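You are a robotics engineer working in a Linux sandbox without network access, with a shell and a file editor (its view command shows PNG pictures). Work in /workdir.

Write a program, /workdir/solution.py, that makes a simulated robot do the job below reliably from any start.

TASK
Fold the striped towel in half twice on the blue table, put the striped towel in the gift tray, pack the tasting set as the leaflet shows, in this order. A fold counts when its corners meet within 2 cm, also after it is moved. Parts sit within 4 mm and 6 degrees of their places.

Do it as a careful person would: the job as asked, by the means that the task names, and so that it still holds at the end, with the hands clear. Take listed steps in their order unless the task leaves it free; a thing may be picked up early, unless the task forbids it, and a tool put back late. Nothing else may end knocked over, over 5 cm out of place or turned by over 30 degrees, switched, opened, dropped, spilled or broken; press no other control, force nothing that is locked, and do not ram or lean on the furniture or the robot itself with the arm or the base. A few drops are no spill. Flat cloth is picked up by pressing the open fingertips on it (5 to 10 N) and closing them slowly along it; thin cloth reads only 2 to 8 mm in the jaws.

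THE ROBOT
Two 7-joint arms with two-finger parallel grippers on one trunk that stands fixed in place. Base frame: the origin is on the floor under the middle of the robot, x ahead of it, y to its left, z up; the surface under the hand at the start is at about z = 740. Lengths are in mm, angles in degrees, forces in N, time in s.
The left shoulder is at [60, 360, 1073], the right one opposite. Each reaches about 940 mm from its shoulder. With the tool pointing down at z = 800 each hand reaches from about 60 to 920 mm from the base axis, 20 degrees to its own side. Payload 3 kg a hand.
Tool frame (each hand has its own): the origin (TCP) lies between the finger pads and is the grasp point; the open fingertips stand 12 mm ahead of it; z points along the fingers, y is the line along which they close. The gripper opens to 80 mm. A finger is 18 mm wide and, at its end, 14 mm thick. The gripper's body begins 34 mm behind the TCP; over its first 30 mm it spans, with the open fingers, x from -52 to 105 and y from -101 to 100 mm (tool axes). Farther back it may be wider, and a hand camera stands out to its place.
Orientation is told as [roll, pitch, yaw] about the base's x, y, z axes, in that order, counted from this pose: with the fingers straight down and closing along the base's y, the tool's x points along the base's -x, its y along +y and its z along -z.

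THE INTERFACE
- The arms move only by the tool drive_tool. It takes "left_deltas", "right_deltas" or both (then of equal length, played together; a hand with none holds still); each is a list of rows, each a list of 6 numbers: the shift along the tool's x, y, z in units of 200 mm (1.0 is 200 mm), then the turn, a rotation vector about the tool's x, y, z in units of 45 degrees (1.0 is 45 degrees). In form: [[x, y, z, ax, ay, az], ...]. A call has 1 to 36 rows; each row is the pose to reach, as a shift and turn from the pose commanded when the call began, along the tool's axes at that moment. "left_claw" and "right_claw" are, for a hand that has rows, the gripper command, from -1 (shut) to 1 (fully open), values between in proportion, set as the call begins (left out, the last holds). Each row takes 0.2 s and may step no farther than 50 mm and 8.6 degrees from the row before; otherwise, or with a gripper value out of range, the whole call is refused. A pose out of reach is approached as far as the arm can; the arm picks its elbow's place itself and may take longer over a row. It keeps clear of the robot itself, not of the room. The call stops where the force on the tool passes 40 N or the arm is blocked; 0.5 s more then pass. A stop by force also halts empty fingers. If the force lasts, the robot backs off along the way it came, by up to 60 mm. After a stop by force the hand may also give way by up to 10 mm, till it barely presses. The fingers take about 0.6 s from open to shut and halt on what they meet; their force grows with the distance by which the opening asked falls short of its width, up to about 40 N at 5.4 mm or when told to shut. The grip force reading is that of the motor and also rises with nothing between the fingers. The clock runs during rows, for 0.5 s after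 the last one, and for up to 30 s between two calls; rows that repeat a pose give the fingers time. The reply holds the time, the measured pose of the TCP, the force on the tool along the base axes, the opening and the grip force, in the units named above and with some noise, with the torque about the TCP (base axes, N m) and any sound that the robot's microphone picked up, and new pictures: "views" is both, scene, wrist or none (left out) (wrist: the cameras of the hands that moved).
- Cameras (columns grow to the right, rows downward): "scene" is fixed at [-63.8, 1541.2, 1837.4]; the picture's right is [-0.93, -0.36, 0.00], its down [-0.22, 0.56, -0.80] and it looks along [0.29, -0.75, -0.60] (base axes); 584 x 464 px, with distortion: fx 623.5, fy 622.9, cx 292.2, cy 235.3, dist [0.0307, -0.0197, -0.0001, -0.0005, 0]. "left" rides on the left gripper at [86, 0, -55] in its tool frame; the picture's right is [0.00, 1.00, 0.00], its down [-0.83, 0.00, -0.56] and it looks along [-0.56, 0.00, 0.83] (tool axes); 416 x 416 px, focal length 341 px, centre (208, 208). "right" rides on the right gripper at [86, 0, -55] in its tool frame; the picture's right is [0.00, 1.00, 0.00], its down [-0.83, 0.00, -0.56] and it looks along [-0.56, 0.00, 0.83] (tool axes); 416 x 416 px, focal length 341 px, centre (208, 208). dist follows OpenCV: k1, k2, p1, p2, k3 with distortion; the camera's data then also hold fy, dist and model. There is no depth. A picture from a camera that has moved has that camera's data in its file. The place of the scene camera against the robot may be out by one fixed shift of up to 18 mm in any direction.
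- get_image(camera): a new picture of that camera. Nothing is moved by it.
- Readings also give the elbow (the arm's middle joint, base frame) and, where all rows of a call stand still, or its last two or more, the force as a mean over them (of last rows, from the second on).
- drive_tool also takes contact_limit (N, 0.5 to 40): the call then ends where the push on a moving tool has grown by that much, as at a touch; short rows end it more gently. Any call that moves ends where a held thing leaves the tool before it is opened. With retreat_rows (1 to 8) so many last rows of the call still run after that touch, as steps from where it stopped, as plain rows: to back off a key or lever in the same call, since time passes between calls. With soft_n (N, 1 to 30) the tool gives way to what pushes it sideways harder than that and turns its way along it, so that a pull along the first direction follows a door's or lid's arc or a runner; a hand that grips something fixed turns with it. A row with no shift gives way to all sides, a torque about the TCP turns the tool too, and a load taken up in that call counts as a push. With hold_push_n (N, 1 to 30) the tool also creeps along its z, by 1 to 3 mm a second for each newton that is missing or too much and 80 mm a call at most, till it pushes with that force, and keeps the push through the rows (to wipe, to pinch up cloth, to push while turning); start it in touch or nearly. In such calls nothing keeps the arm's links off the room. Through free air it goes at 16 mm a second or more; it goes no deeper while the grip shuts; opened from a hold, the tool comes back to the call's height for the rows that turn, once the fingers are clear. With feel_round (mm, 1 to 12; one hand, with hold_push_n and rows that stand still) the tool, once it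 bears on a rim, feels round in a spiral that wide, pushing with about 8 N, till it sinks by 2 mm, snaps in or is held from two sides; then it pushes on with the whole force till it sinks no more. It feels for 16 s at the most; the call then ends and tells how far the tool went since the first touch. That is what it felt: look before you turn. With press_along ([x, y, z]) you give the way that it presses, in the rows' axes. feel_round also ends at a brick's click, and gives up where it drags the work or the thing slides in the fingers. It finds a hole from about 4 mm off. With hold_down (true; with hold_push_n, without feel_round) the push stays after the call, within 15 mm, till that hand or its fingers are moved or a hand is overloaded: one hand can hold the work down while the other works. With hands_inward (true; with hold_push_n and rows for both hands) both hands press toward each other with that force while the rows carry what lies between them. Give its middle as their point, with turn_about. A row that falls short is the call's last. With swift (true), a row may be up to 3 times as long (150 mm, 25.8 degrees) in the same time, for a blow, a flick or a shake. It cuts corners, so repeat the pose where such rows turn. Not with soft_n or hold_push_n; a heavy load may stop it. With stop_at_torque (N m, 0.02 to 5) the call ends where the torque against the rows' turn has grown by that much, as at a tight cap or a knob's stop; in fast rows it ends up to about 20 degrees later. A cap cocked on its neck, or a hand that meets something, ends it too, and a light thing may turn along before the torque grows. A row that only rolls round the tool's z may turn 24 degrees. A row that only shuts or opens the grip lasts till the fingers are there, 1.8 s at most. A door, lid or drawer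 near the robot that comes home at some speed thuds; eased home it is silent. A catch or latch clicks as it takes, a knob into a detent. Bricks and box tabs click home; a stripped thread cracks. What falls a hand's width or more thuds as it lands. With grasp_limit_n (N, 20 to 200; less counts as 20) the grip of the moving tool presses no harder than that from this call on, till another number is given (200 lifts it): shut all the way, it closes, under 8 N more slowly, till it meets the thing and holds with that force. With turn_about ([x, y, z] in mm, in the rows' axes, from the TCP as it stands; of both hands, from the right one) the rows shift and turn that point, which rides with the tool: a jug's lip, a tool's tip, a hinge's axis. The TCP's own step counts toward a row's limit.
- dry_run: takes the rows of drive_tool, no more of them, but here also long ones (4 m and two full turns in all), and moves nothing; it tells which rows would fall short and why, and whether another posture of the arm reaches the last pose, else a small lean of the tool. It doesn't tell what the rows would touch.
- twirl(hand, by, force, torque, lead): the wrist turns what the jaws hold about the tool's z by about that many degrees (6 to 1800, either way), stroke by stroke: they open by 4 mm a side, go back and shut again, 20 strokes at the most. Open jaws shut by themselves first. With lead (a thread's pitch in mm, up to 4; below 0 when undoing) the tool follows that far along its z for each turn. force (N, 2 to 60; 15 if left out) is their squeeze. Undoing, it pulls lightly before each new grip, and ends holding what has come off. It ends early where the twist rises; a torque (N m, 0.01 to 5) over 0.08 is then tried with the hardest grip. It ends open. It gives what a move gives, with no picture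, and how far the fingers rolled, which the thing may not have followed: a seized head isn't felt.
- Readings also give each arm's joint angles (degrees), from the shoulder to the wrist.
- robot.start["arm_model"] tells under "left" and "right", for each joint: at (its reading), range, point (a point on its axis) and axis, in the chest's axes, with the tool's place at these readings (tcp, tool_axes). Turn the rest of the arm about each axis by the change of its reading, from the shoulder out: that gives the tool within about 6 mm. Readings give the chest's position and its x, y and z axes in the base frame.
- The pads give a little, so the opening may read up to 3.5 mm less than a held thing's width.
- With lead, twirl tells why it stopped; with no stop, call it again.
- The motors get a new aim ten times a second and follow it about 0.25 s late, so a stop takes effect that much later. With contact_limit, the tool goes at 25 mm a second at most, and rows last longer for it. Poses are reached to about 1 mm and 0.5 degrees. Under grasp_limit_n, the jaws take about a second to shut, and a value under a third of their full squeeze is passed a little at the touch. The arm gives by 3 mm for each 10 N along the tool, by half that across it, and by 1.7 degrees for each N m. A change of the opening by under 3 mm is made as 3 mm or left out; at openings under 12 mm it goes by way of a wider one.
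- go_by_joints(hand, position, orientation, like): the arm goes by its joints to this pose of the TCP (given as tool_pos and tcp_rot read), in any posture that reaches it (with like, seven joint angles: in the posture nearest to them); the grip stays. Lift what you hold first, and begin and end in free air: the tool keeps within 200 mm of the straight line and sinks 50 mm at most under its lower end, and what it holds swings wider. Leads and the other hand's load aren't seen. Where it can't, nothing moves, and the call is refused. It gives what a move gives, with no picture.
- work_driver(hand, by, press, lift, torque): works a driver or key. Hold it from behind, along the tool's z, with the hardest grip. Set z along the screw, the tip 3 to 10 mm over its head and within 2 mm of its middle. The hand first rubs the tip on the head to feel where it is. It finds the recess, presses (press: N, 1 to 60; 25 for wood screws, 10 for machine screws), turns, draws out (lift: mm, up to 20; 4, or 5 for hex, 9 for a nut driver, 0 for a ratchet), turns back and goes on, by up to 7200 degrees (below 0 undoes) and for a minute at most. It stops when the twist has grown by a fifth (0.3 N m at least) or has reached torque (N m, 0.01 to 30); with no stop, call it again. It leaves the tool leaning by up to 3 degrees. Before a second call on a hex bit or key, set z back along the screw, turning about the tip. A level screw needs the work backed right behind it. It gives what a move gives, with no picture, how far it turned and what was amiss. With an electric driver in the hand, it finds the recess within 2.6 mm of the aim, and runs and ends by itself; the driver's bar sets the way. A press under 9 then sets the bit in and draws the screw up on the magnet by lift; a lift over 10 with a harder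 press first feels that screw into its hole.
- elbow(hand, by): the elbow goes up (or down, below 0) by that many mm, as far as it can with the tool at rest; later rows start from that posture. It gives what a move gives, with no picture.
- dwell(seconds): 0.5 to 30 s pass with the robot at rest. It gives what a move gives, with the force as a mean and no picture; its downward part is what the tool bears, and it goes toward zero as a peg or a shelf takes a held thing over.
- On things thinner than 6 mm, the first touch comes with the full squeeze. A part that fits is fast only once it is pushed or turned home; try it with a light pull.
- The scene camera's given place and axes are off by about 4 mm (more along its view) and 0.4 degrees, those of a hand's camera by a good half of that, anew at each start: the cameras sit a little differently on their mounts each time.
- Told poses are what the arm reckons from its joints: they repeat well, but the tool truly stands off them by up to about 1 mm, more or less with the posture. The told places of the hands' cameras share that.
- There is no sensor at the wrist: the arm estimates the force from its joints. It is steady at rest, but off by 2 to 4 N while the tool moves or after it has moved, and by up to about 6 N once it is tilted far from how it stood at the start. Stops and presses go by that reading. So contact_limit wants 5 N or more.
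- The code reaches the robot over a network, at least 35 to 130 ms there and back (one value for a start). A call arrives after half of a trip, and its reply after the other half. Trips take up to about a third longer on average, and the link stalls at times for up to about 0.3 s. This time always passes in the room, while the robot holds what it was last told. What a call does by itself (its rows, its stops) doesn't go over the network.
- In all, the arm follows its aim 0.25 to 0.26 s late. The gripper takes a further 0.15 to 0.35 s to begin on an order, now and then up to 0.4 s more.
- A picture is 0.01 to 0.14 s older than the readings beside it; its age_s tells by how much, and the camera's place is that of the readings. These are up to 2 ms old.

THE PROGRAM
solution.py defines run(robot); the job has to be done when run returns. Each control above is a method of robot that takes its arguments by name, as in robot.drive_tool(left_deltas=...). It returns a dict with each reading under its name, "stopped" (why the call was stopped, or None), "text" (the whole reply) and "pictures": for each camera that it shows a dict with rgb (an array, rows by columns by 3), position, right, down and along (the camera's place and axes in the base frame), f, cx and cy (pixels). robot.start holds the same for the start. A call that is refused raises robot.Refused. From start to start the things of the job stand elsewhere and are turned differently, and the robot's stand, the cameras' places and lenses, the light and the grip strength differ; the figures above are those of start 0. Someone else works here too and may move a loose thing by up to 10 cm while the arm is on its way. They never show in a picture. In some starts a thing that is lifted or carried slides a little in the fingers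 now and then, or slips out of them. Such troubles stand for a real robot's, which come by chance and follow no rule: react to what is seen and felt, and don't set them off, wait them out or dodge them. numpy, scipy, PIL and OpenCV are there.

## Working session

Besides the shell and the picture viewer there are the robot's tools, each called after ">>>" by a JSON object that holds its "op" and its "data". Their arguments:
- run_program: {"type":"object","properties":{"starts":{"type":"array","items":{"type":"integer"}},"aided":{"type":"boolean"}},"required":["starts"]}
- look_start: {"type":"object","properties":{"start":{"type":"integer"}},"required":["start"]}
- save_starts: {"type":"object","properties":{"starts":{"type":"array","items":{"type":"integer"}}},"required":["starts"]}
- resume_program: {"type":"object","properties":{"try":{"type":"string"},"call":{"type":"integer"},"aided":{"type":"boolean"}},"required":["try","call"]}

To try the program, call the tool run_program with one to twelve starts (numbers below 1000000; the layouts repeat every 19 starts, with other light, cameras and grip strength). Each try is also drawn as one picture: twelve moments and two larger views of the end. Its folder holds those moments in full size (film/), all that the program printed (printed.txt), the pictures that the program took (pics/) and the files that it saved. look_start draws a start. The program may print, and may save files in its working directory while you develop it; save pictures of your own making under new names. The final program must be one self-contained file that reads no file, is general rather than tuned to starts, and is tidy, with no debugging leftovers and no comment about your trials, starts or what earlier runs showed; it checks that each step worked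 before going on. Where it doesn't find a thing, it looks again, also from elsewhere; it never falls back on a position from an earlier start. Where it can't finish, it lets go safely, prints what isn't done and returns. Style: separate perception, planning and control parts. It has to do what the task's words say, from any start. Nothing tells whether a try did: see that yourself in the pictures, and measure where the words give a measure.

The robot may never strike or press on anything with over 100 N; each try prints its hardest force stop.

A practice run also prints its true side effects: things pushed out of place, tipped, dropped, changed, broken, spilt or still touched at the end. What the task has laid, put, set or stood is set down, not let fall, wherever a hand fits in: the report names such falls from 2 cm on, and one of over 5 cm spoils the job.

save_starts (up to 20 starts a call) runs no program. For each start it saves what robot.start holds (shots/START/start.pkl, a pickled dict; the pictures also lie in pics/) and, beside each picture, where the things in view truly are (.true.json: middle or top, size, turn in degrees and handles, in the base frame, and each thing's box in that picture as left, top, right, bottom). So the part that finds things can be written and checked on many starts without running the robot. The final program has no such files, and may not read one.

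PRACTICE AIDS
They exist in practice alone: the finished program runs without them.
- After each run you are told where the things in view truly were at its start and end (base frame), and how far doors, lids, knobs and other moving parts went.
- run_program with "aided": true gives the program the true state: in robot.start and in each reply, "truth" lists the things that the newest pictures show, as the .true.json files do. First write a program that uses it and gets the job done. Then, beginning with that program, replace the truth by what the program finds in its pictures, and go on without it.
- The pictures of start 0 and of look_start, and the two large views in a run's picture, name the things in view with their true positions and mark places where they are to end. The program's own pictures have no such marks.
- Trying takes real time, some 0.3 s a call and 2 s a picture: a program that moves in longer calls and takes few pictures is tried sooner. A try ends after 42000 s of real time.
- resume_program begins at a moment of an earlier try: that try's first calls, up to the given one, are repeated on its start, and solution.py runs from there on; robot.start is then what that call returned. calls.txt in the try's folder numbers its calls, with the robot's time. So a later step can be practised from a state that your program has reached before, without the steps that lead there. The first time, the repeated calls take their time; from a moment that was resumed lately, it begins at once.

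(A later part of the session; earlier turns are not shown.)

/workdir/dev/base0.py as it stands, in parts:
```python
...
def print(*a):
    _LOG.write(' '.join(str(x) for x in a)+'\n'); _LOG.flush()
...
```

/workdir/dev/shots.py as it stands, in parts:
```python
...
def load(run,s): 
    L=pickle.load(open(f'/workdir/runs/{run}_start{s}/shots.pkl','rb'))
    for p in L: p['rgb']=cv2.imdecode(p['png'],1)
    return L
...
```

>>> {"op": "run_program", "data": {"starts": [885249,862357,318958,484677,270550,860847,627490,274016,885285,829721,741250,189879]}}

```text
start 885249: the program ran to its end; ended at 714 s after 356 calls; force stops 1, the hardest at 40 N; side effects: none; picture: runs/067_start885249/film.png
truly, at the start (base frame, mm): striped towel middle [460.0, -140.0, 741.0], its own corners [[311.0, 56.0, 741.0], [313.0, -338.0, 742.0], [610.0, -337.0, 741.0], [608.0, 58.0, 741.0]], 98% lying open; blue table top [590.0, -140.0, 740.0], turned -90.0 degrees; gift tray top [569.0, -482.0, 745.0], turned 96.0 degrees; gift tray middle [535.0, -485.0, 752.0], turned 96.0 degrees; tea caddy middle [594.0, 139.0, 772.0], turned -131.0 degrees; tea caddy middle [678.0, 169.0, 772.0], turned 79.0 degrees; tasting cup middle [502.0, 146.0, 765.0], turned 145.0 degrees; cup infuser middle [336.0, 120.0, 760.0], turned 87.0 degrees; cup lid middle [479.0, 307.0, 752.0], turned 155.0 degrees; caddy lid middle [410.0, 215.0, 749.0], turned -90.0 degrees; caddy lid middle [417.0, 137.0, 749.0], turned -88.0 degrees; leaflet middle [814.0, -119.0, 873.0], turned -91.0 degrees
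truly, at the end (base frame, mm): striped towel middle [564.0, -477.0, 749.0], its own corners [[465.0, -405.0, 749.0], [468.0, -417.0, 752.0], [466.0, -406.0, 746.0], [465.0, -407.0, 748.0]], 25% lying open; gift tray top [569.0, -482.0, 745.0], turned 96.0 degrees; gift tray middle [535.0, -485.0, 752.0], turned 96.0 degrees; tea caddy middle [416.0, -564.0, 777.0], turned -95.0 degrees; tea caddy middle [403.0, -433.0, 777.0], turned -72.0 degrees; tasting cup middle [411.0, -497.0, 770.0], turned 2.0 degrees; cup infuser middle [412.0, -497.0, 781.0], turned -42.0 degrees; cup lid middle [412.0, -498.0, 807.0], turned 20.0 degrees; caddy lid middle [416.0, -564.0, 803.0], turned -74.0 degrees; caddy lid middle [403.0, -433.0, 803.0], turned 96.0 degrees; gummed tape dispenser feed button middle [589.0, 705.0, 885.0], slid to -0.0 (shut 0.0, open 4.0)
truly, parts that move: gummed tape dispenser feed button slides from 0 (shut) to 4 (open) mm: -0 at the start, -0 to -0 on the way, -0 at the end
Trying again: stopped in row 4 (left hand): the force on the tool passed its limit at 40 N (the readings are from after the stop).

start 862357: the program ran to its end; ended at 660 s after 329 calls; force stops 0; side effects: none; picture: runs/067_start862357/film.png
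truly, at the start (base frame, mm): striped towel middle [505.0, -68.0, 741.0], its own corners [[346.0, 121.0, 741.0], [368.0, -273.0, 742.0], [664.0, -257.0, 741.0], [643.0, 136.0, 744.0]], 100% lying open; blue table top [690.0, -90.0, 740.0], turned -90.0 degrees; gift tray top [621.0, -470.0, 745.0], turned 68.0 degrees; gift tray middle [590.0, -457.0, 752.0], turned 68.0 degrees; tea caddy middle [648.0, 158.0, 772.0], turned -125.0 degrees; tea caddy middle [740.0, 321.0, 772.0], turned 109.0 degrees; tasting cup middle [838.0, 192.0, 765.0], turned 115.0 degrees; cup infuser middle [656.0, 290.0, 760.0], turned -70.0 degrees; cup lid middle [568.0, 438.0, 752.0], turned -112.0 degrees; caddy lid middle [508.0, 283.0, 749.0], turned -110.0 degrees; caddy lid middle [521.0, 174.0, 749.0], turned -105.0 degrees; leaflet middle [905.0, -94.0, 873.0], turned -90.0 degrees
truly, at the end (base frame, mm): striped towel middle [621.0, -467.0, 749.0], its own corners [[573.0, -354.0, 749.0], [565.0, -368.0, 753.0], [570.0, -359.0, 746.0], [568.0, -362.0, 748.0]], 26% lying open; blue table top [690.0, -90.0, 740.0], turned -90.0 degrees; gift tray top [622.0, -470.0, 745.0], turned 68.0 degrees; gift tray middle [590.0, -457.0, 752.0], turned 68.0 degrees; tea caddy middle [448.0, -470.0, 777.0], turned -70.0 degrees; tea caddy middle [499.0, -348.0, 777.0], turned 87.0 degrees; tasting cup middle [474.0, -409.0, 770.0], turned 117.0 degrees; cup infuser middle [474.0, -409.0, 781.0], turned -83.0 degrees; cup lid middle [474.0, -409.0, 807.0], turned -146.0 degrees; caddy lid middle [448.0, -470.0, 803.0], turned -130.0 degrees; caddy lid middle [499.0, -348.0, 803.0], turned -107.0 degrees
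truly, parts that move: gummed tape dispenser feed button slides from 0 (shut) to 4 (open) mm: -0 at the start, -0 to -0 on the way, -0 at the end; gummed tape dispenser power switch turns from 0 (shut) to 70 (open) degrees: 70 at the start, 70 to 70 on the way, 70 at the end
Trying again: stopped in row 12 (left hand): the held thing left the tool.
Trying again: stopped in row 11 (left hand): the held thing left the tool.

start 318958: the program ran to its end; ended at 564 s after 305 calls; force stops 0; side effects: none; picture: runs/067_start318958/film.png
truly, at the start (base frame, mm): striped towel middle [474.0, 38.0, 741.0], its own corners [[324.0, 233.0, 741.0], [329.0, -161.0, 742.0], [625.0, -158.0, 741.0], [620.0, 237.0, 741.0]], 100% lying open; blue table top [590.0, 10.0, 740.0], turned -90.0 degrees; gift tray top [464.0, -413.0, 745.0], turned 13.0 degrees; gift tray middle [456.0, -379.0, 752.0], turned 13.0 degrees; tea caddy middle [704.0, 325.0, 772.0], turned 44.0 degrees; tea caddy middle [341.0, 479.0, 772.0], turned 10.0 degrees; tasting cup middle [553.0, 326.0, 765.0], turned -46.0 degrees; cup infuser middle [634.0, 477.0, 760.0], turned -109.0 degrees; cup lid middle [517.0, 471.0, 752.0], turned 14.0 degrees; caddy lid middle [438.0, 369.0, 749.0], turned -83.0 degrees; caddy lid middle [405.0, 253.0, 749.0], turned -80.0 degrees; leaflet middle [773.0, -5.0, 873.0], turned -89.0 degrees; samples carton middle [825.0, -430.0, 805.0], turned -93.0 degrees
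truly, at the end (base frame, mm): striped towel middle [461.0, -413.0, 749.0], its own corners [[522.0, -308.0, 749.0], [514.0, -311.0, 752.0], [517.0, -308.0, 746.0], [518.0, -308.0, 748.0]], 26% lying open; blue table top [590.0, 10.0, 740.0], turned -90.0 degrees; gift tray top [464.0, -412.0, 745.0], turned 13.0 degrees; gift tray middle [457.0, -379.0, 752.0], turned 13.0 degrees; tea caddy middle [365.0, -270.0, 777.0], turned -19.0 degrees; tea caddy middle [494.0, -244.0, 777.0], turned -115.0 degrees; tasting cup middle [430.0, -255.0, 770.0], turned -119.0 degrees; cup infuser middle [430.0, -254.0, 781.0], turned 162.0 degrees; cup lid middle [430.0, -253.0, 807.0], turned -79.0 degrees; caddy lid middle [365.0, -270.0, 803.0], turned -174.0 degrees; caddy lid middle [494.0, -244.0, 803.0], turned -153.0 degrees; gummed tape dispenser feed button middle [588.0, 855.0, 885.0], slid to -0.0 (shut 0.0, open 4.0)
truly, parts that move: gummed tape dispenser feed button slides from 0 (shut) to 4 (open) mm: -0 at the start, -0 to -0 on the way, -0 at the end; gummed tape dispenser power switch turns from 0 (shut) to 70 (open) degrees: 70 at the start, 70 to 70 on the way, 70 at the end

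start 484677: the program ran to its end; ended at 604 s after 307 calls; force stops 0; side effects: none; picture: runs/067_start484677/film.png
truly, at the start (base frame, mm): striped towel middle [550.0, -78.0, 741.0], its own corners [[409.0, 124.0, 741.0], [396.0, -270.0, 742.0], [692.0, -281.0, 741.0], [706.0, 114.0, 741.0]], 99% lying open; blue table top [690.0, -90.0, 740.0], turned -90.0 degrees; gift tray top [614.0, -442.0, 745.0], turned 175.0 degrees; gift tray middle [611.0, -476.0, 752.0], turned 175.0 degrees; tea caddy middle [688.0, 319.0, 772.0], turned 148.0 degrees; tea caddy middle [731.0, 169.0, 772.0], turned 85.0 degrees; tasting cup middle [617.0, 225.0, 765.0], turned 20.0 degrees; cup infuser middle [557.0, 390.0, 760.0], turned -173.0 degrees; cup lid middle [779.0, 264.0, 752.0], turned -161.0 degrees; caddy lid middle [514.0, 283.0, 749.0], turned -107.0 degrees; caddy lid middle [525.0, 195.0, 749.0], turned -95.0 degrees
truly, at the end (base frame, mm): striped towel middle [603.0, -441.0, 749.0], its own corners [[685.0, -351.0, 749.0], [678.0, -352.0, 752.0], [683.0, -352.0, 746.0], [684.0, -352.0, 748.0]], 26% lying open; blue table top [690.0, -90.0, 740.0], turned -90.0 degrees; gift tray top [614.0, -442.0, 745.0], turned 175.0 degrees; gift tray middle [611.0, -476.0, 752.0], turned 175.0 degrees; tea caddy middle [668.0, -608.0, 777.0], turned 64.0 degrees; tea caddy middle [535.0, -598.0, 777.0], turned -8.0 degrees; tasting cup middle [600.0, -601.0, 770.0], turned -56.0 degrees; cup infuser middle [601.0, -601.0, 781.0], turned 91.0 degrees; cup lid middle [602.0, -601.0, 807.0], turned 119.0 degrees; caddy lid middle [668.0, -608.0, 803.0], turned 156.0 degrees; caddy lid middle [535.0, -598.0, 803.0], turned -174.0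 degrees; gummed tape dispenser feed button middle [688.0, 755.0, 885.0], slid to -0.0 (shut 0.0, open 4.0)
truly, parts that move: gummed tape dispenser feed button slides from 0 (shut) to 4 (open) mm: -0 at the start, -0 to -0 on the way, -0 at the end
Trying again: the red caddy is not where it should be.

start 270550: the program ran to its end; ended at 583 s after 293 calls; force stops 0; side effects: none; picture: runs/067_start270550/film.png
truly, at the start (base frame, mm): striped towel middle [510.0, 10.0, 741.0], its own corners [[361.0, 206.0, 741.0], [363.0, -188.0, 742.0], [660.0, -187.0, 741.0], [658.0, 208.0, 741.0]], 98% lying open; blue table top [640.0, 10.0, 740.0], turned -90.0 degrees; gift tray top [538.0, -367.0, 745.0], turned -87.0 degrees; gift tray middle [572.0, -365.0, 752.0], turned -87.0 degrees; tea caddy middle [561.0, 301.0, 772.0], turned 159.0 degrees; tea caddy middle [667.0, 430.0, 772.0], turned 61.0 degrees; tasting cup middle [654.0, 307.0, 765.0], turned 111.0 degrees; cup infuser middle [372.0, 396.0, 760.0], turned 171.0 degrees; cup lid middle [535.0, 427.0, 752.0], turned 172.0 degrees; caddy lid middle [449.0, 398.0, 749.0], turned -87.0 degrees; caddy lid middle [423.0, 310.0, 749.0], turned -94.0 degrees; leaflet middle [813.0, 10.0, 873.0], turned -100.0 degrees
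truly, at the end (base frame, mm): striped towel middle [534.0, -371.0, 749.0], its own corners [[434.0, -303.0, 749.0], [434.0, -310.0, 753.0], [436.0, -303.0, 746.0], [437.0, -302.0, 748.0]], 26% lying open; blue table top [640.0, 10.0, 740.0], turned -90.0 degrees; gift tray top [539.0, -367.0, 745.0], turned -87.0 degrees; gift tray middle [573.0, -365.0, 752.0], turned -87.0 degrees; tea caddy middle [695.0, -292.0, 777.0], turned 21.0 degrees; tea caddy middle [703.0, -423.0, 777.0], turned 100.0 degrees; tasting cup middle [699.0, -358.0, 770.0], turned 158.0 degrees; cup infuser middle [700.0, -358.0, 781.0], turned 179.0 degrees; cup lid middle [699.0, -357.0, 807.0], turned -160.0 degrees; caddy lid middle [695.0, -292.0, 803.0], turned 111.0 degrees; caddy lid middle [703.0, -423.0, 803.0], turned -58.0 degrees

start 860847: the program ran to its end; ended at 585 s after 298 calls; force stops 0; side effects: none; picture: runs/067_start860847/film.png
truly, at the start (base frame, mm): striped towel middle [460.0, -40.0, 741.0], its own corners [[311.0, 156.0, 741.0], [313.0, -238.0, 742.0], [610.0, -237.0, 741.0], [608.0, 158.0, 741.0]], 98% lying open; blue table top [590.0, -40.0, 740.0], turned -90.0 degrees; gift tray top [491.0, -385.0, 745.0], turned -178.0 degrees; gift tray middle [492.0, -419.0, 752.0], turned -178.0 degrees; tea caddy middle [663.0, 363.0, 772.0], turned -68.0 degrees; tea caddy middle [398.0, 208.0, 772.0], turned 71.0 degrees; tasting cup middle [591.0, 279.0, 765.0], turned -10.0 degrees; cup infuser middle [688.0, 262.0, 760.0], turned -128.0 degrees; cup lid middle [495.0, 336.0, 752.0], turned 47.0 degrees; caddy lid middle [405.0, 313.0, 749.0], turned -95.0 degrees; caddy lid middle [493.0, 228.0, 749.0], turned -83.0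 degrees; leaflet middle [740.0, -49.0, 873.0], turned -96.0 degrees
truly, at the end (base frame, mm): striped towel middle [485.0, -382.0, 749.0], its own corners [[557.0, -284.0, 749.0], [550.0, -285.0, 752.0], [553.0, -285.0, 746.0], [555.0, -284.0, 748.0]], 26% lying open; blue table top [590.0, -40.0, 740.0], turned -90.0 degrees; gift tray top [492.0, -385.0, 745.0], turned -178.0 degrees; gift tray middle [493.0, -419.0, 752.0], turned -178.0 degrees; tea caddy middle [563.0, -541.0, 777.0], turned -146.0 degrees; tea caddy middle [432.0, -547.0, 777.0], turned -6.0 degrees; tasting cup middle [496.0, -545.0, 770.0], turned -100.0 degrees; cup infuser middle [497.0, -545.0, 781.0], turned 158.0 degrees; cup lid middle [497.0, -545.0, 807.0], turned -51.0 degrees; caddy lid middle [563.0, -541.0, 803.0], turned 167.0 degrees; caddy lid middle [432.0, -547.0, 803.0], turned -160.0 degrees
Trying again: stopped in row 7 (right hand): the held thing left the tool.

start 627490: the program ran to its end; ended at 763 s after 380 calls; force stops 1, the hardest at 40 N; side effects: none; picture: runs/067_start627490/film.png
truly, at the start (base frame, mm): striped towel middle [456.0, -152.0, 741.0], its own corners [[308.0, 45.0, 741.0], [308.0, -349.0, 742.0], [605.0, -350.0, 741.0], [605.0, 45.0, 741.0]], 100% lying open; blue table top [590.0, -140.0, 740.0], turned -90.0 degrees; gift tray top [448.0, -540.0, 745.0], turned -79.0 degrees; gift tray middle [481.0, -534.0, 752.0], turned -79.0 degrees; tea caddy middle [497.0, 151.0, 772.0], turned -3.0 degrees; tea caddy middle [291.0, 104.0, 772.0], turned -24.0 degrees; tasting cup middle [584.0, 169.0, 765.0], turned 28.0 degrees; cup infuser middle [653.0, -71.0, 760.0], turned -9.0 degrees; cup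 lid middle [328.0, 199.0, 752.0], turned 78.0 degrees; caddy lid middle [405.0, 247.0, 749.0], turned -86.0 degrees; caddy lid middle [380.0, 121.0, 749.0], turned -94.0 degrees; leaflet middle [811.0, -120.0, 873.0], turned -87.0 degrees; samples carton middle [825.0, -580.0, 805.0], turned -93.0 degrees
truly, at the end (base frame, mm): striped towel middle [448.0, -540.0, 749.0], its own corners [[342.0, -480.0, 749.0], [344.0, -486.0, 753.0], [344.0, -482.0, 746.0], [343.0, -482.0, 748.0]], 25% lying open; gift tray top [448.0, -540.0, 745.0], turned -79.0 degrees; gift tray middle [482.0, -534.0, 752.0], turned -79.0 degrees; tea caddy middle [594.0, -445.0, 777.0], turned 153.0 degrees; tea caddy middle [619.0, -576.0, 777.0], turned -166.0 degrees; tasting cup middle [606.0, -510.0, 770.0], turned -116.0 degrees; cup infuser middle [606.0, -510.0, 781.0], turned 152.0 degrees; cup lid middle [606.0, -511.0, 807.0], turned -89.0 degrees; caddy lid middle [594.0, -445.0, 803.0], turned 89.0 degrees; caddy lid middle [619.0, -576.0, 803.0], turned 86.0 degrees; gummed tape dispenser power switch middle [588.0, 790.0, 900.0], turned to 70.0 degrees (shut 0.0, open 70.0)
truly, parts that move: gummed tape dispenser power switch turns from 0 (shut) to 70 (open) degrees: 70 at the start, 70 to 70 on the way, 70 at the end
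Trying again: the red caddy is not where it should be.
Trying again: stopped in row 25 (right hand): the held thing left the tool.
Trying again: the red lid has slipped out.

start 274016: the program ran to its end; ended at 705 s after 365 calls; force stops 0; side effects: none; picture: runs/067_start274016/film.png
truly, at the start (base frame, mm): striped towel middle [528.0, -140.0, 741.0], its own corners [[369.0, 49.0, 741.0], [392.0, -345.0, 742.0], [688.0, -329.0, 741.0], [666.0, 65.0, 741.0]], 100% lying open; blue table top [690.0, -140.0, 740.0], turned -90.0 degrees; gift tray top [569.0, -503.0, 745.0], turned -114.0 degrees; gift tray middle [600.0, -517.0, 752.0], turned -114.0 degrees; tea caddy middle [598.0, 351.0, 772.0], turned -150.0 degrees; tea caddy middle [470.0, 386.0, 772.0], turned -53.0 degrees; tasting cup middle [759.0, 47.0, 765.0], turned 15.0 degrees; cup infuser middle [427.0, 136.0, 760.0], turned -53.0 degrees; cup lid middle [712.0, 153.0, 752.0], turned 21.0 degrees; caddy lid middle [399.0, 273.0, 749.0], turned -107.0 degrees; caddy lid middle [523.0, 136.0, 749.0], turned -77.0 degrees; leaflet middle [919.0, -140.0, 873.0], turned -90.0 degrees
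truly, at the end (base frame, mm): striped towel middle [564.0, -508.0, 749.0], its own corners [[505.0, -402.0, 749.0], [502.0, -409.0, 751.0], [505.0, -405.0, 746.0], [505.0, -404.0, 748.0]], 26% lying open; gift tray top [571.0, -503.0, 745.0], turned -114.0 degrees; gift tray middle [602.0, -517.0, 752.0], turned -114.0 degrees; tea caddy middle [745.0, -508.0, 777.0], turned 134.0 degrees; tea caddy middle [691.0, -628.0, 777.0], turned -91.0 degrees; tasting cup middle [716.0, -570.0, 770.0], turned 5.0 degrees; cup infuser middle [715.0, -570.0, 781.0], turned -54.0 degrees; cup lid middle [716.0, -569.0, 807.0], turned 9.0 degrees; caddy lid middle [745.0, -508.0, 803.0], turned -150.0 degrees; caddy lid middle [691.0, -628.0, 803.0], turned -32.0 degrees
Trying again: the fingers met something at the green lid.
Trying again: stopped in row 9 (right hand): the held thing left the tool.

start 885285: the program ran to its end; ended at 588 s after 301 calls; force stops 0; side effects: none; picture: runs/067_start885285/film.png
truly, at the start (base frame, mm): striped towel middle [610.0, 60.0, 741.0], its own corners [[461.0, 256.0, 741.0], [463.0, -138.0, 742.0], [760.0, -137.0, 741.0], [758.0, 258.0, 741.0]], 98% lying open; blue table top [740.0, 60.0, 740.0], turned -90.0 degrees; gift tray top [692.0, -294.0, 745.0], turned 108.0 degrees; gift tray middle [660.0, -305.0, 752.0], turned 108.0 degrees; tea caddy middle [858.0, 424.0, 772.0], turned -173.0 degrees; tea caddy middle [800.0, 193.0, 772.0], turned 83.0 degrees; tasting cup middle [650.0, 299.0, 765.0], turned -114.0 degrees; cup infuser middle [761.0, 489.0, 760.0], turned 31.0 degrees; cup lid middle [611.0, 562.0, 752.0], turned -25.0 degrees; caddy lid middle [663.0, 440.0, 749.0], turned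 -86.0 degrees; caddy lid middle [560.0, 330.0, 749.0], turned -90.0 degrees; leaflet middle [950.0, 77.0, 873.0], turned -87.0 degrees
truly, at the end (base frame, mm): striped towel middle [690.0, -296.0, 748.0], its own corners [[579.0, -244.0, 748.0], [583.0, -253.0, 752.0], [580.0, -247.0, 746.0], [579.0, -247.0, 748.0]], 26% lying open; blue table top [740.0, 60.0, 740.0], turned -90.0 degrees; gift tray top [693.0, -294.0, 745.0], turned 108.0 degrees; gift tray middle [660.0, -305.0, 752.0], turned 108.0 degrees; tea caddy middle [561.0, -406.0, 777.0], turned 32.0 degrees; tea caddy middle [521.0, -282.0, 777.0], turned 81.0 degrees; tasting cup middle [542.0, -346.0, 770.0], turned -93.0 degrees; cup infuser middle [541.0, -345.0, 781.0], turned 37.0 degrees; cup lid middle [541.0, -344.0, 807.0], turned -29.0 degrees; caddy lid middle [561.0, -406.0, 803.0], turned 115.0 degrees; caddy lid middle [521.0, -282.0, 803.0], turned -66.0 degrees

start 829721: the program ran to its end; ended at 665 s after 314 calls; force stops 0; side effects: none; picture: runs/067_start829721/film.png
truly, at the start (base frame, mm): striped towel middle [593.0, 26.0, 741.0], its own corners [[461.0, 234.0, 741.0], [430.0, -159.0, 742.0], [726.0, -183.0, 741.0], [757.0, 211.0, 741.0]], 100% lying open; blue table top [690.0, 10.0, 740.0], turned -90.0 degrees; gift tray top [576.0, -384.0, 745.0], turned -63.0 degrees; gift tray middle [607.0, -369.0, 752.0], turned -63.0 degrees; tea caddy middle [883.0, 359.0, 772.0], turned 12.0 degrees; tea caddy middle [644.0, 496.0, 772.0], turned 168.0 degrees; tasting cup middle [769.0, 434.0, 765.0], turned 79.0 degrees; cup infuser middle [404.0, 291.0, 760.0], turned 53.0 degrees; cup lid middle [418.0, 462.0, 752.0], turned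 -25.0 degrees; caddy lid middle [620.0, 375.0, 749.0], turned -79.0 degrees; caddy lid middle [523.0, 284.0, 749.0], turned -108.0 degrees
truly, at the end (base frame, mm): striped towel middle [574.0, -396.0, 751.0], its own corners [[455.0, -379.0, 749.0], [460.0, -384.0, 752.0], [457.0, -381.0, 746.0], [458.0, -380.0, 747.0]], 24% lying open; blue table top [690.0, 10.0, 740.0], turned -90.0 degrees; gift tray top [578.0, -384.0, 745.0], turned -63.0 degrees; gift tray middle [608.0, -368.0, 752.0], turned -63.0 degrees; tea caddy middle [691.0, -253.0, 777.0], turned -133.0 degrees; tea caddy middle [752.0, -370.0, 777.0], turned 48.0 degrees; tasting cup middle [720.0, -310.0, 770.0], turned -79.0 degrees; cup infuser middle [720.0, -310.0, 781.0], turned -104.0 degrees; cup lid middle [720.0, -309.0, 807.0], turned -43.0 degrees; caddy lid middle [691.0, -253.0, 803.0], turned 134.0 degrees; caddy lid middle [752.0, -370.0, 803.0], turned 146.0 degrees
Trying again: stopped in row 7 (right hand): the held thing left the tool.
Trying again: the cup lid is not where it should be.

start 741250: the program ran to its end; ended at 650 s after 317 calls; force stops 0; side effects: none; picture: runs/067_start741250/film.png
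truly, at the start (base frame, mm): striped towel middle [510.0, -90.0, 741.0], its own corners [[361.0, 106.0, 741.0], [363.0, -288.0, 742.0], [660.0, -287.0, 741.0], [658.0, 108.0, 741.0]], 98% lying open; blue table top [640.0, -90.0, 740.0], turned -90.0 degrees; gift tray top [531.0, -505.0, 745.0], turned -107.0 degrees; gift tray middle [563.0, -515.0, 752.0], turned -107.0 degrees; tea caddy middle [681.0, 223.0, 772.0], turned 96.0 degrees; tea caddy middle [605.0, 367.0, 772.0], turned 143.0 degrees; tasting cup middle [552.0, 183.0, 765.0], turned 32.0 degrees; cup infuser middle [382.0, 297.0, 760.0], turned 85.0 degrees; cup lid middle [706.0, 382.0, 752.0], turned 126.0 degrees; caddy lid middle [506.0, 289.0, 749.0], turned -94.0 degrees; caddy lid middle [466.0, 153.0, 749.0], turned -107.0 degrees
truly, at the end (base frame, mm): striped towel middle [525.0, -515.0, 749.0], its own corners [[452.0, -416.0, 749.0], [451.0, -424.0, 752.0], [454.0, -418.0, 746.0], [455.0, -418.0, 748.0]], 26% lying open; blue table top [640.0, -90.0, 740.0], turned -90.0 degrees; gift tray top [535.0, -505.0, 745.0], turned -107.0 degrees; gift tray middle [567.0, -515.0, 752.0], turned -107.0 degrees; tea caddy middle [709.0, -489.0, 777.0], turned 45.0 degrees; tea caddy middle [669.0, -615.0, 777.0], turned -28.0 degrees; tasting cup middle [688.0, -553.0, 770.0], turned 74.0 degrees; cup infuser middle [689.0, -553.0, 781.0], turned 97.0 degrees; cup lid middle [689.0, -552.0, 807.0], turned 161.0 degrees; caddy lid middle [709.0, -489.0, 803.0], turned -161.0 degrees; caddy lid middle [669.0, -615.0, 803.0], turned 54.0 degrees; gummed tape dispenser feed button middle [638.0, 755.0, 885.0], slid to -0.0 (shut 0.0, open 4.0)
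truly, parts that move: gummed tape dispenser feed button slides from 0 (shut) to 4 (open) mm: -0 at the start, -0 to -0 on the way, -0 at the end

start 189879: the program ran to its end; ended at 870 s after 404 calls; force stops 0; side effects: none; picture: runs/067_start189879/film.png
truly, at the start (base frame, mm): striped towel middle [510.0, -40.0, 741.0], its own corners [[361.0, 156.0, 741.0], [363.0, -238.0, 742.0], [660.0, -237.0, 741.0], [658.0, 158.0, 741.0]], 98% lying open; blue table top [640.0, -40.0, 740.0], turned -90.0 degrees; gift tray top [459.0, -408.0, 745.0], turned -177.0 degrees; gift tray middle [460.0, -442.0, 752.0], turned -177.0 degrees; tea caddy middle [604.0, 422.0, 772.0], turned -31.0 degrees; tea caddy middle [659.0, 204.0, 772.0], turned 99.0 degrees; tasting cup middle [695.0, 324.0, 765.0], turned -172.0 degrees; cup infuser middle [354.0, 463.0, 760.0], turned 32.0 degrees; cup lid middle [553.0, 200.0, 752.0], turned -127.0 degrees; caddy lid middle [444.0, 305.0, 749.0], turned -89.0 degrees; caddy lid middle [393.0, 209.0, 749.0], turned -94.0 degrees; samples carton middle [875.0, -480.0, 805.0], turned -93.0 degrees; leaflet middle [844.0, -25.0, 873.0], turned -93.0 degrees
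truly, at the end (base frame, mm): striped towel middle [461.0, -403.0, 749.0], its own corners [[538.0, -309.0, 749.0], [528.0, -309.0, 752.0], [533.0, -308.0, 746.0], [535.0, -308.0, 748.0]], 26% lying open; gift tray top [459.0, -408.0, 745.0], turned -177.0 degrees; gift tray middle [461.0, -442.0, 752.0], turned -177.0 degrees; tea caddy middle [533.0, -565.0, 777.0], turned -127.0 degrees; tea caddy middle [402.0, -572.0, 777.0], turned -35.0 degrees; tasting cup middle [467.0, -568.0, 770.0], turned 108.0 degrees; cup infuser middle [466.0, -568.0, 781.0], turned -100.0 degrees; cup lid middle [467.0, -568.0, 807.0], turned 159.0 degrees; caddy lid middle [533.0, -565.0, 803.0], turned 110.0 degrees; caddy lid middle [402.0, -572.0, 803.0], turned 178.0 degrees
Trying again: stopped in row 4 (left hand): the held thing left the tool.
Trying again: the cup is not where it should be.
Trying again: stopped in row 13 (right hand): the held thing left the tool.
Trying again: stopped in row 7 (left hand): the held thing left the tool.
```

```bash
cd /workdir; cat dev/pics.py; cat dev/judge.py | head -40; for s in 885249 627490; do echo == $s; grep -v "drive_tool$\|go_by_joints$" runs/067_start$s/calls.txt | head; ls runs/067_start$s; ls runs/067_start$s/pics | grep png | tr '\n' ' '; done
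```

```text
import glob,cv2,numpy as np,json,sys,os
d,lo,hi,cols,size=sys.argv[1],*map(int,sys.argv[2:6]); ims=[]
for f in sorted(glob.glob('/workdir/runs/'+d+'/pics/*.png')):
    n=os.path.basename(f)[:-4]
    if lo<=int(n.split('_')[0])<=hi and 'scene' not in n:
        im=cv2.imread(f)[::-1,::-1].copy(); im=np.uint8(np.clip(im*(100/im.mean()),0,255))
        cv2.putText(im,n,(5,408),0,.8,(0,255,255),2); ims.append(cv2.resize(im,(size,size),interpolation=cv2.INTER_AREA))
while len(ims)%cols: ims.append(np.zeros_like(ims[0]))
cv2.imwrite('/workdir/tmp/a.png',np.vstack([np.hstack(ims[i:i+cols]) for i in range(0,len(ims),cols)])); print(len(ims))
import numpy as np,itertools,sys
def judge(name,corners,tray,yaw,parts):
    c=np.array(corners,float); spread=max(np.linalg.norm(a-b) for a,b in itertools.combinations(c,2))
    P=np.array(parts,float); t=np.array(tray,float); best=None
    for dy in np.arange(-.5,.51,.1):
        a=np.radians(yaw+dy); row=np.array([np.cos(a),np.sin(a)]); up=np.array([-row[1],row[0]])
        H=np.array([t+126*up+k*65.6*row for k in(-1,1,0,0,0,-1,1)])
        e=np.linalg.norm(P-H,axis=1)
        if best is None or (e**2).sum()<(best**2).sum(): best=e
    print(name,'corner spread %.0f'%spread,'part errors',best.round(1))
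== 885249
calls.txt
film
film.png
pics
printed.txt
solution.py
000_left.png 000_right.png 000_scene.png 002_left.png 002_right.png 005_left.png 005_right.png 007_left.png 007_right.png 011_left.png 013_left.png 019_left.png 025_left.png 028_left.png 034_left.png 041_left.png 043_left.png 049_left.png 056_left.png 059_left.png 065_left.png 072_left.png 074_left.png 080_left.png 086_left.png 086_right.png 109_left.png 109_right.png 120_left.png 120_right.png 134_left.png 134_right.png 141_left.png 141_right.png 156_right.png 159_left.png 161_left.png 166_left.png 173_right.png 175_right.png 181_right.png 189_right.png 191_left.png 193_left.png 199_left.png 205_right.png 207_right.png 213_right.png 221_right.png 223_left.png 225_left.png 230_left.png 237_right.png 239_right.png 245_right.png 252_right.png 255_left.png 257_left.png 262_left.png 269_right.png 271_right.png 276_right.png 289_right.png 291_left.png 293_left.png 298_left.png 305_right.png 307_right.png 312_right.png 325_right.png 327_left.png 329_left.png 335_left.png 341_right.png 343_right.png 349_right.png 356_right.png 358_left.png 360_left.png 366_left.png 369_left.png 371_left.png 373_left.png 378_left.png 385_right.png 387_right.png 392_right.png 399_right.png 401_right.png == 627490
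calls.txt
film
film.png
pics
printed.txt
solution.py
000_left.png 000_right.png 000_scene.png 002_left.png 002_right.png 005_left.png 005_right.png 007_left.png 007_right.png 011_left.png 013_left.png 019_left.png 026_left.png 028_left.png 033_left.png 036_left.png 039_left.png 041_left.png 047_left.png 057_left.png 059_left.png 065_left.png 071_left.png 074_left.png 080_left.png 086_left.png 089_left.png 095_left.png 101_left.png 101_right.png 123_left.png 123_right.png 133_left.png 133_right.png 147_left.png 147_right.png 154_left.png 154_right.png 169_right.png 172_left.png 174_left.png 179_left.png 186_right.png 188_right.png 198_right.png 200_right.png 203_right.png 205_right.png 210_right.png 218_right.png 220_left.png 222_left.png 227_left.png 235_right.png 237_right.png 243_right.png 250_right.png 252_left.png 255_left.png 260_left.png 266_right.png 269_right.png 274_right.png 281_right.png 284_left.png 286_left.png 291_left.png 297_right.png 300_right.png 306_right.png 319_right.png 321_left.png 323_left.png 328_left.png 336_left.png 338_left.png 343_right.png 345_right.png 351_right.png 363_right.png 365_left.png 368_left.png 373_left.png 379_right.png 381_right.png 387_right.png 394_right.png 396_left.png 398_left.png 403_left.png 410_right.png 412_right.png 417_right.png 424_right.png 426_right.png 
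```

View /workdir/runs/067_start829721/film.png

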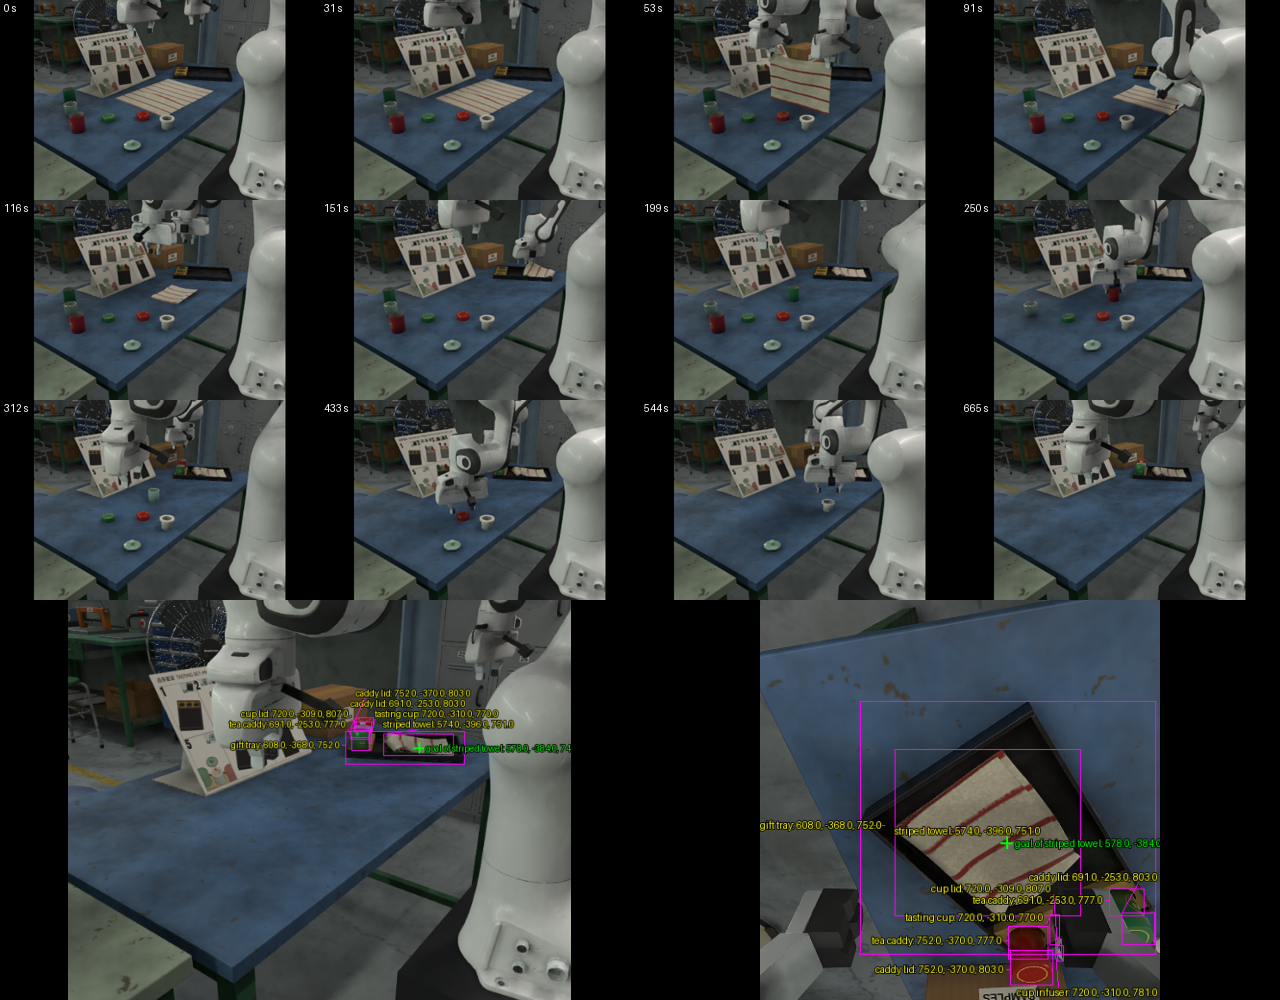

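```bash
cd /workdir; ls runs/067_start829721/pics | grep png | tr '\n' ' ' | cut -c1-500; ls runs/067_start829721/film; python3 - <<'EOF'
import glob,cv2,numpy as np
ims=[]
for s in (885249, 862357, 318958, 484677, 270550, 860847, 627490, 274016, 885285, 829721, 741250, 189879):
    f=sorted(glob.glob(f'/workdir/runs/067_start{s}/pics/*t.png'))[-1]
    im=cv2.imread(f)[::-1,::-1].copy(); im=np.uint8(np.clip(im*(90/im.mean()),0,255)); cv2.putText(im,str(s),(5,408),0,.8,(0,255,255),2); ims.append(im)
cv2.imwrite('/workdir/tmp/a.png',np.vstack([np.hstack(ims[i:i+4]) for i in range(0,12,4)]))
EOF
```

```text
000_left.png 000_right.png 000_scene.png 002_left.png 002_right.png 005_left.png 005_right.png 007_left.png 007_right.png 011_left.png 011_right.png 036_left.png 036_right.png 047_left.png 047_right.png 063_left.png 063_right.png 071_left.png 071_right.png 093_right.png 096_left.png 098_left.png 104_left.png 112_right.png 114_right.png 120_right.png 128_right.png 131_left.png 133_left.png 138_left.png 145_right.png 148_right.png 153_right.png 161_right.png 163_left.png 166_left.png 171_left.png 
00_0s.png
01_31s.png
02_53s.png
03_91s.png
04_116s.png
05_151s.png
06_199s.png
07_250s.png
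08_312s.png
09_433s.png
10_544s.png
11_665s.png
```

View /workdir/tmp/a.png

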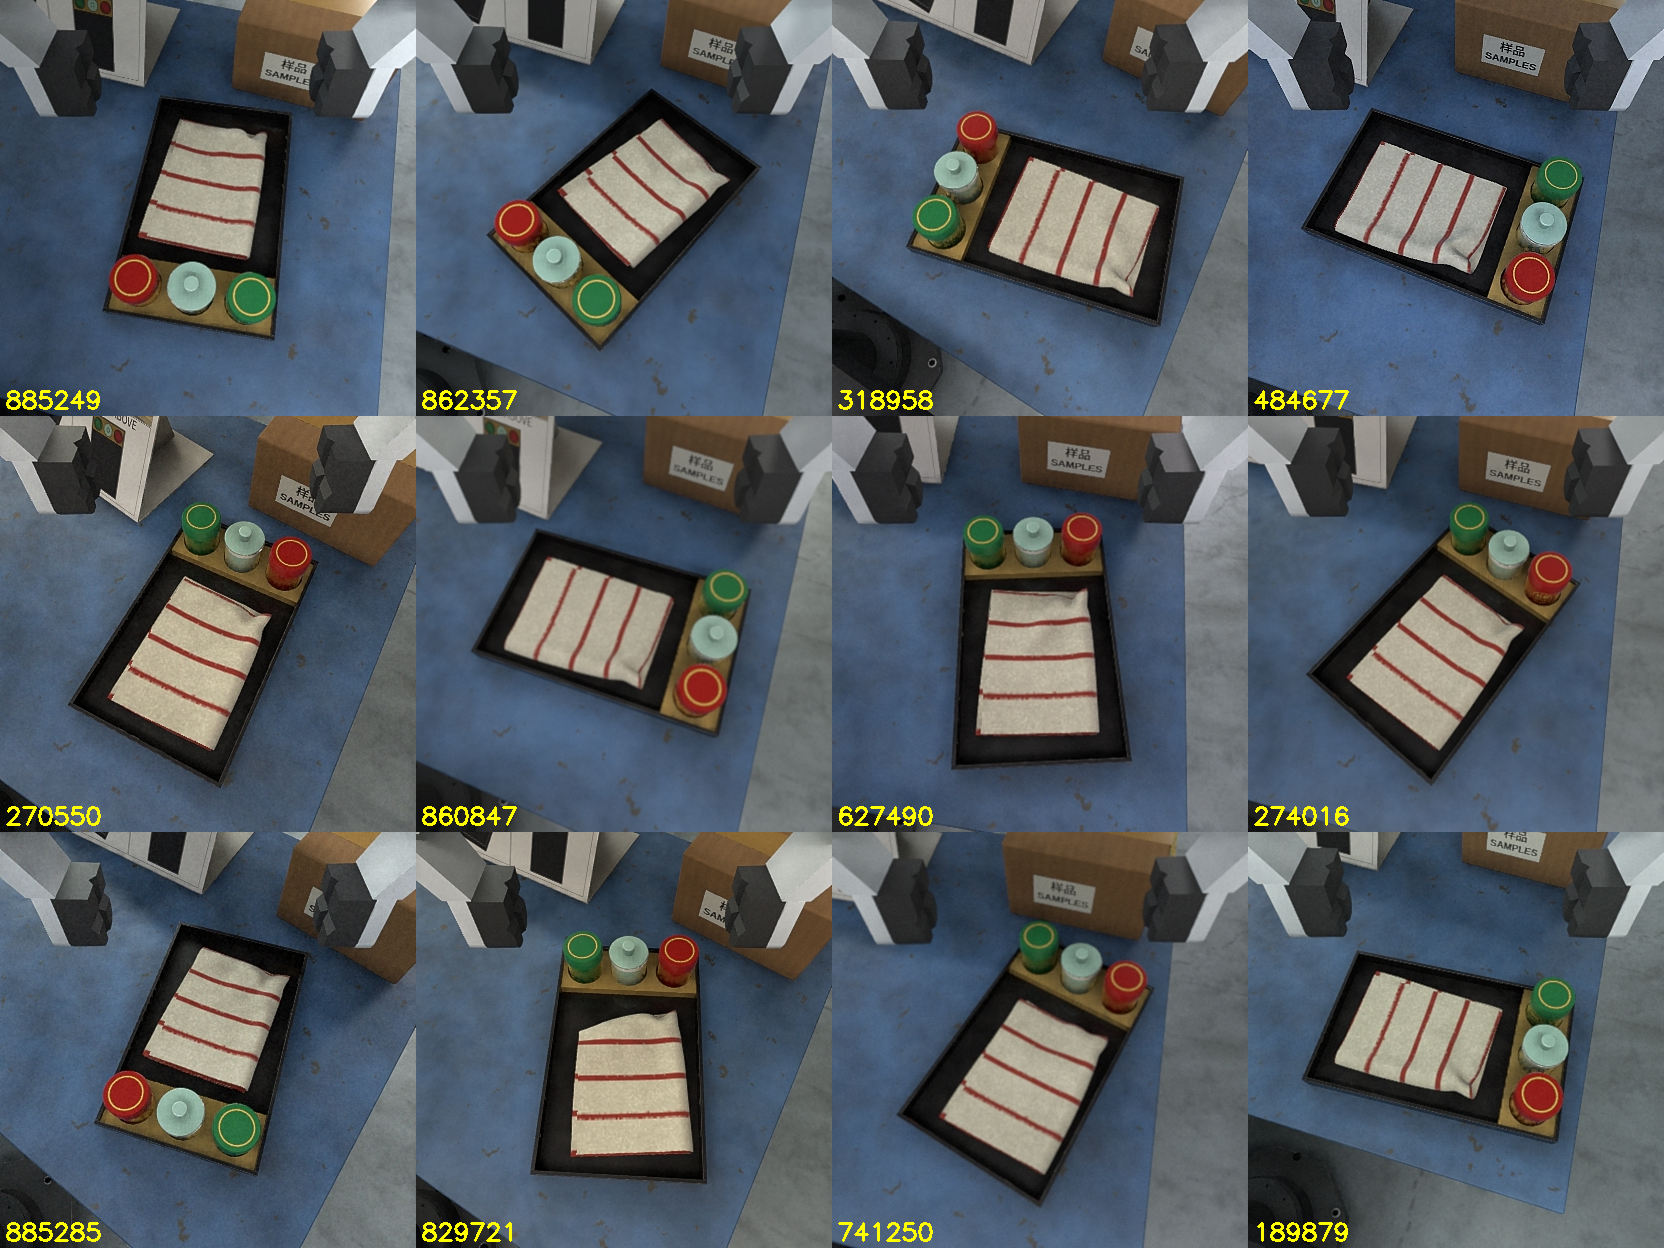

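```bash
cd /workdir; python3 dev/pics.py 067_start885249 356 380 4 400; sed -n 310,335p runs/067_start885249/calls.txt | tr '\n' ';'; for n in 358 360 366 369 371 373 378; do python3 - <<EOF
import json,numpy as np
p=json.load(open('/workdir/runs/067_start885249/pics/${n}_left.json')); A=np.array([[0,1,0],[-0.8275,0,-0.5615],[-0.5615,0,0.8275]]).T
R=np.column_stack([p['right'],p['down'],p['along']])@A.T; print($n,(np.array(p['position'])-R@[86,0,-55]).round(),R[:,2].round(2),R[:,0].round(2))
EOF
done
```

```text
8
310 615.5 s drive_tool;311 621.6 s drive_tool;312 622.5 s drive_tool;313 623.7 s drive_tool;314 624.6 s drive_tool;315 625.6 s drive_tool;316 627.3 s drive_tool;317 628.6 s drive_tool;318 629.8 s drive_tool;319 632.9 s drive_tool;320 633.7 s drive_tool;321 637.5 s drive_tool;322 638.4 s drive_tool;323 648.1 s drive_tool;324 648.9 s drive_tool;325 650.1 s drive_tool;326 651.0 s drive_tool;327 652.0 s drive_tool;328 653.4 s drive_tool;329 655.5 s drive_tool;330 658.2 s drive_tool;331 659.0 s drive_tool;332 663.1 s drive_tool;333 664.1 s drive_tool;334 665.2 s drive_tool;335 669.1 s drive_tool;358 [479. 304. 845.] [ 0.  0. -1.] [-0.89  0.46 -0.  ]
360 [480. 308. 788.] [-0.   -0.01 -1.  ] [-0.89  0.47  0.  ]
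366 [ 388.  274. 1105.] [-0.2  -0.06 -0.98] [-0.93 -0.29  0.21]
369 [ 420.  381. 1105.] [-0.12  0.17 -0.98] [-0.59  0.78  0.21]
371 [479. 305. 845.] [-0. -0. -1.] [-0.39  0.92 -0.  ]
373 [479. 308. 788.] [ 0.  0. -1.] [-0.38  0.93 -0.  ]
378 [473. 114. 786.] [-0. -0. -1.] [-0.63  0.78 -0.  ]
```

View /workdir/tmp/a.png

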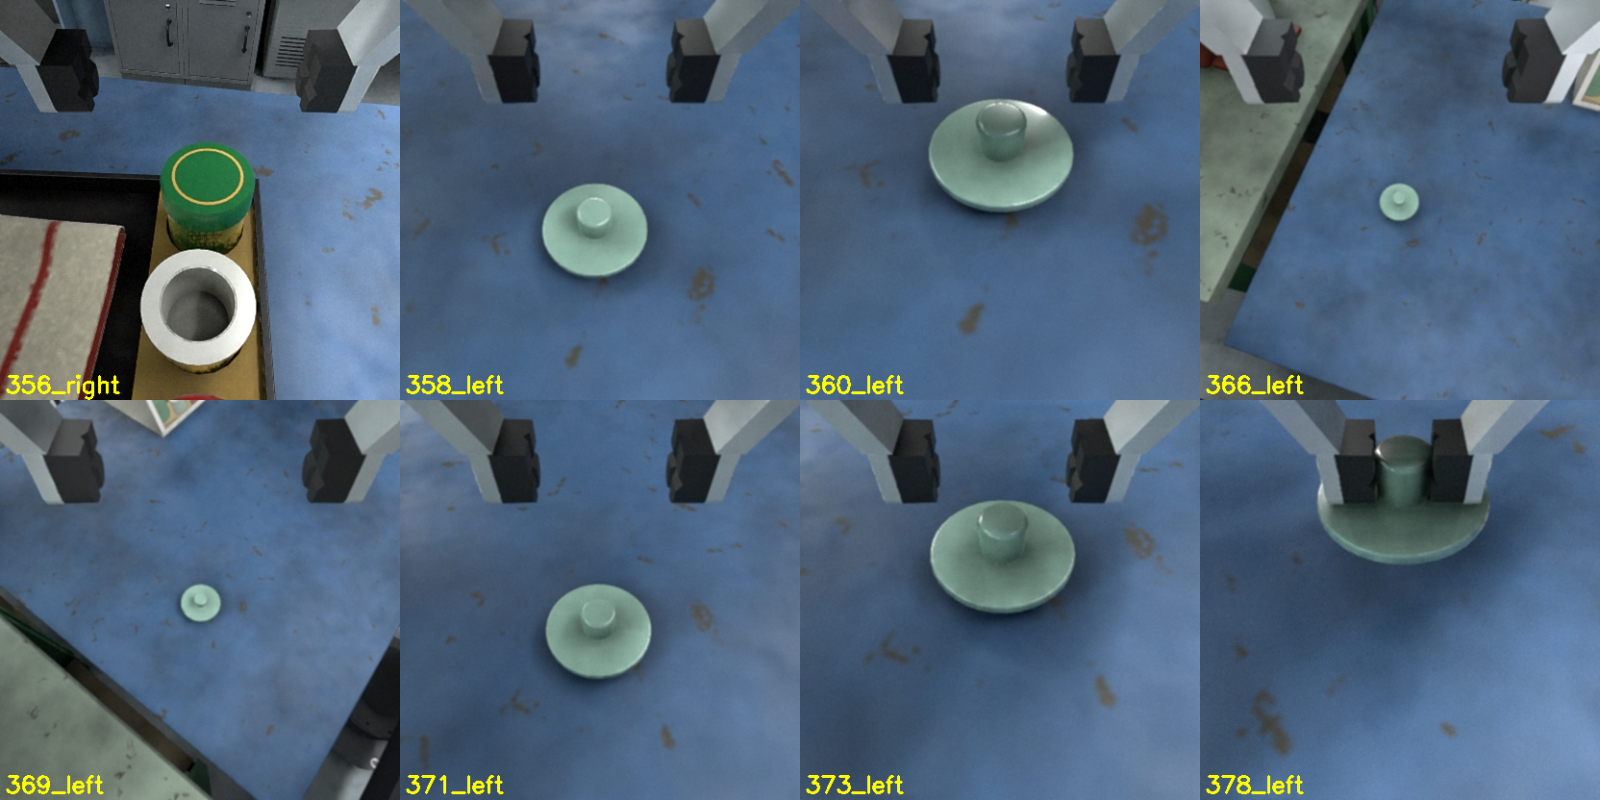

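```bash
cd /workdir; grep -h -A4 "> pick cup lid" runs/04[0-9]*/log.txt runs/05*/log.txt | grep "feel" | awk '{print $4,$6}' | sort | uniq -c | sort -k2,2 -k3,3n | awk '{printf "%s:%s(%s) ",$2,$3,$1}'; echo; grep -h "passed its limit" runs/04[3-9]*/log.txt runs/05*/log.txt | cut -c1-330 | tail -20; grep -l "passed its limit" runs/06*/printed.txt
```

```text
False:23.2(1) False:23.3(1) False:23.4(2) False:23.5(1) False:23.6(1) False:23.7(4) False:23.8(3) False:23.9(1) False:24.0(1) False:24.1(3) False:24.2(6) False:24.3(1) False:24.4(2) False:24.5(2) False:24.6(3) False:24.8(1) False:25.0(1) False:25.4(2) False:25.5(1) False:31.8(1) 
385.9 #202   ! stopped in row 7 (left hand): the force on the tool passed its limit at 40 N (the readings [] [([564.6, 114.7, 755.2], [21, 35, 4, 122, -6, 23, -15])] ['move', 'feel', 'set_down', 'pack']
385.9 #202 PRINT Trying again: stopped in row 7 (left hand): the force on the tool passed its limit at 40 N (the readings are from after the stop).
392.6 #206   ! stopped in row 7 (left hand): the force on the tool passed its limit at 40 N (the readings [] [([563.3, 114.4, 755.4], [21, 35, 4, 122, -6, 22, -15])] ['move', 'feel', 'set_down', 'put_away']
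runs/067_start885249/printed.txt
```

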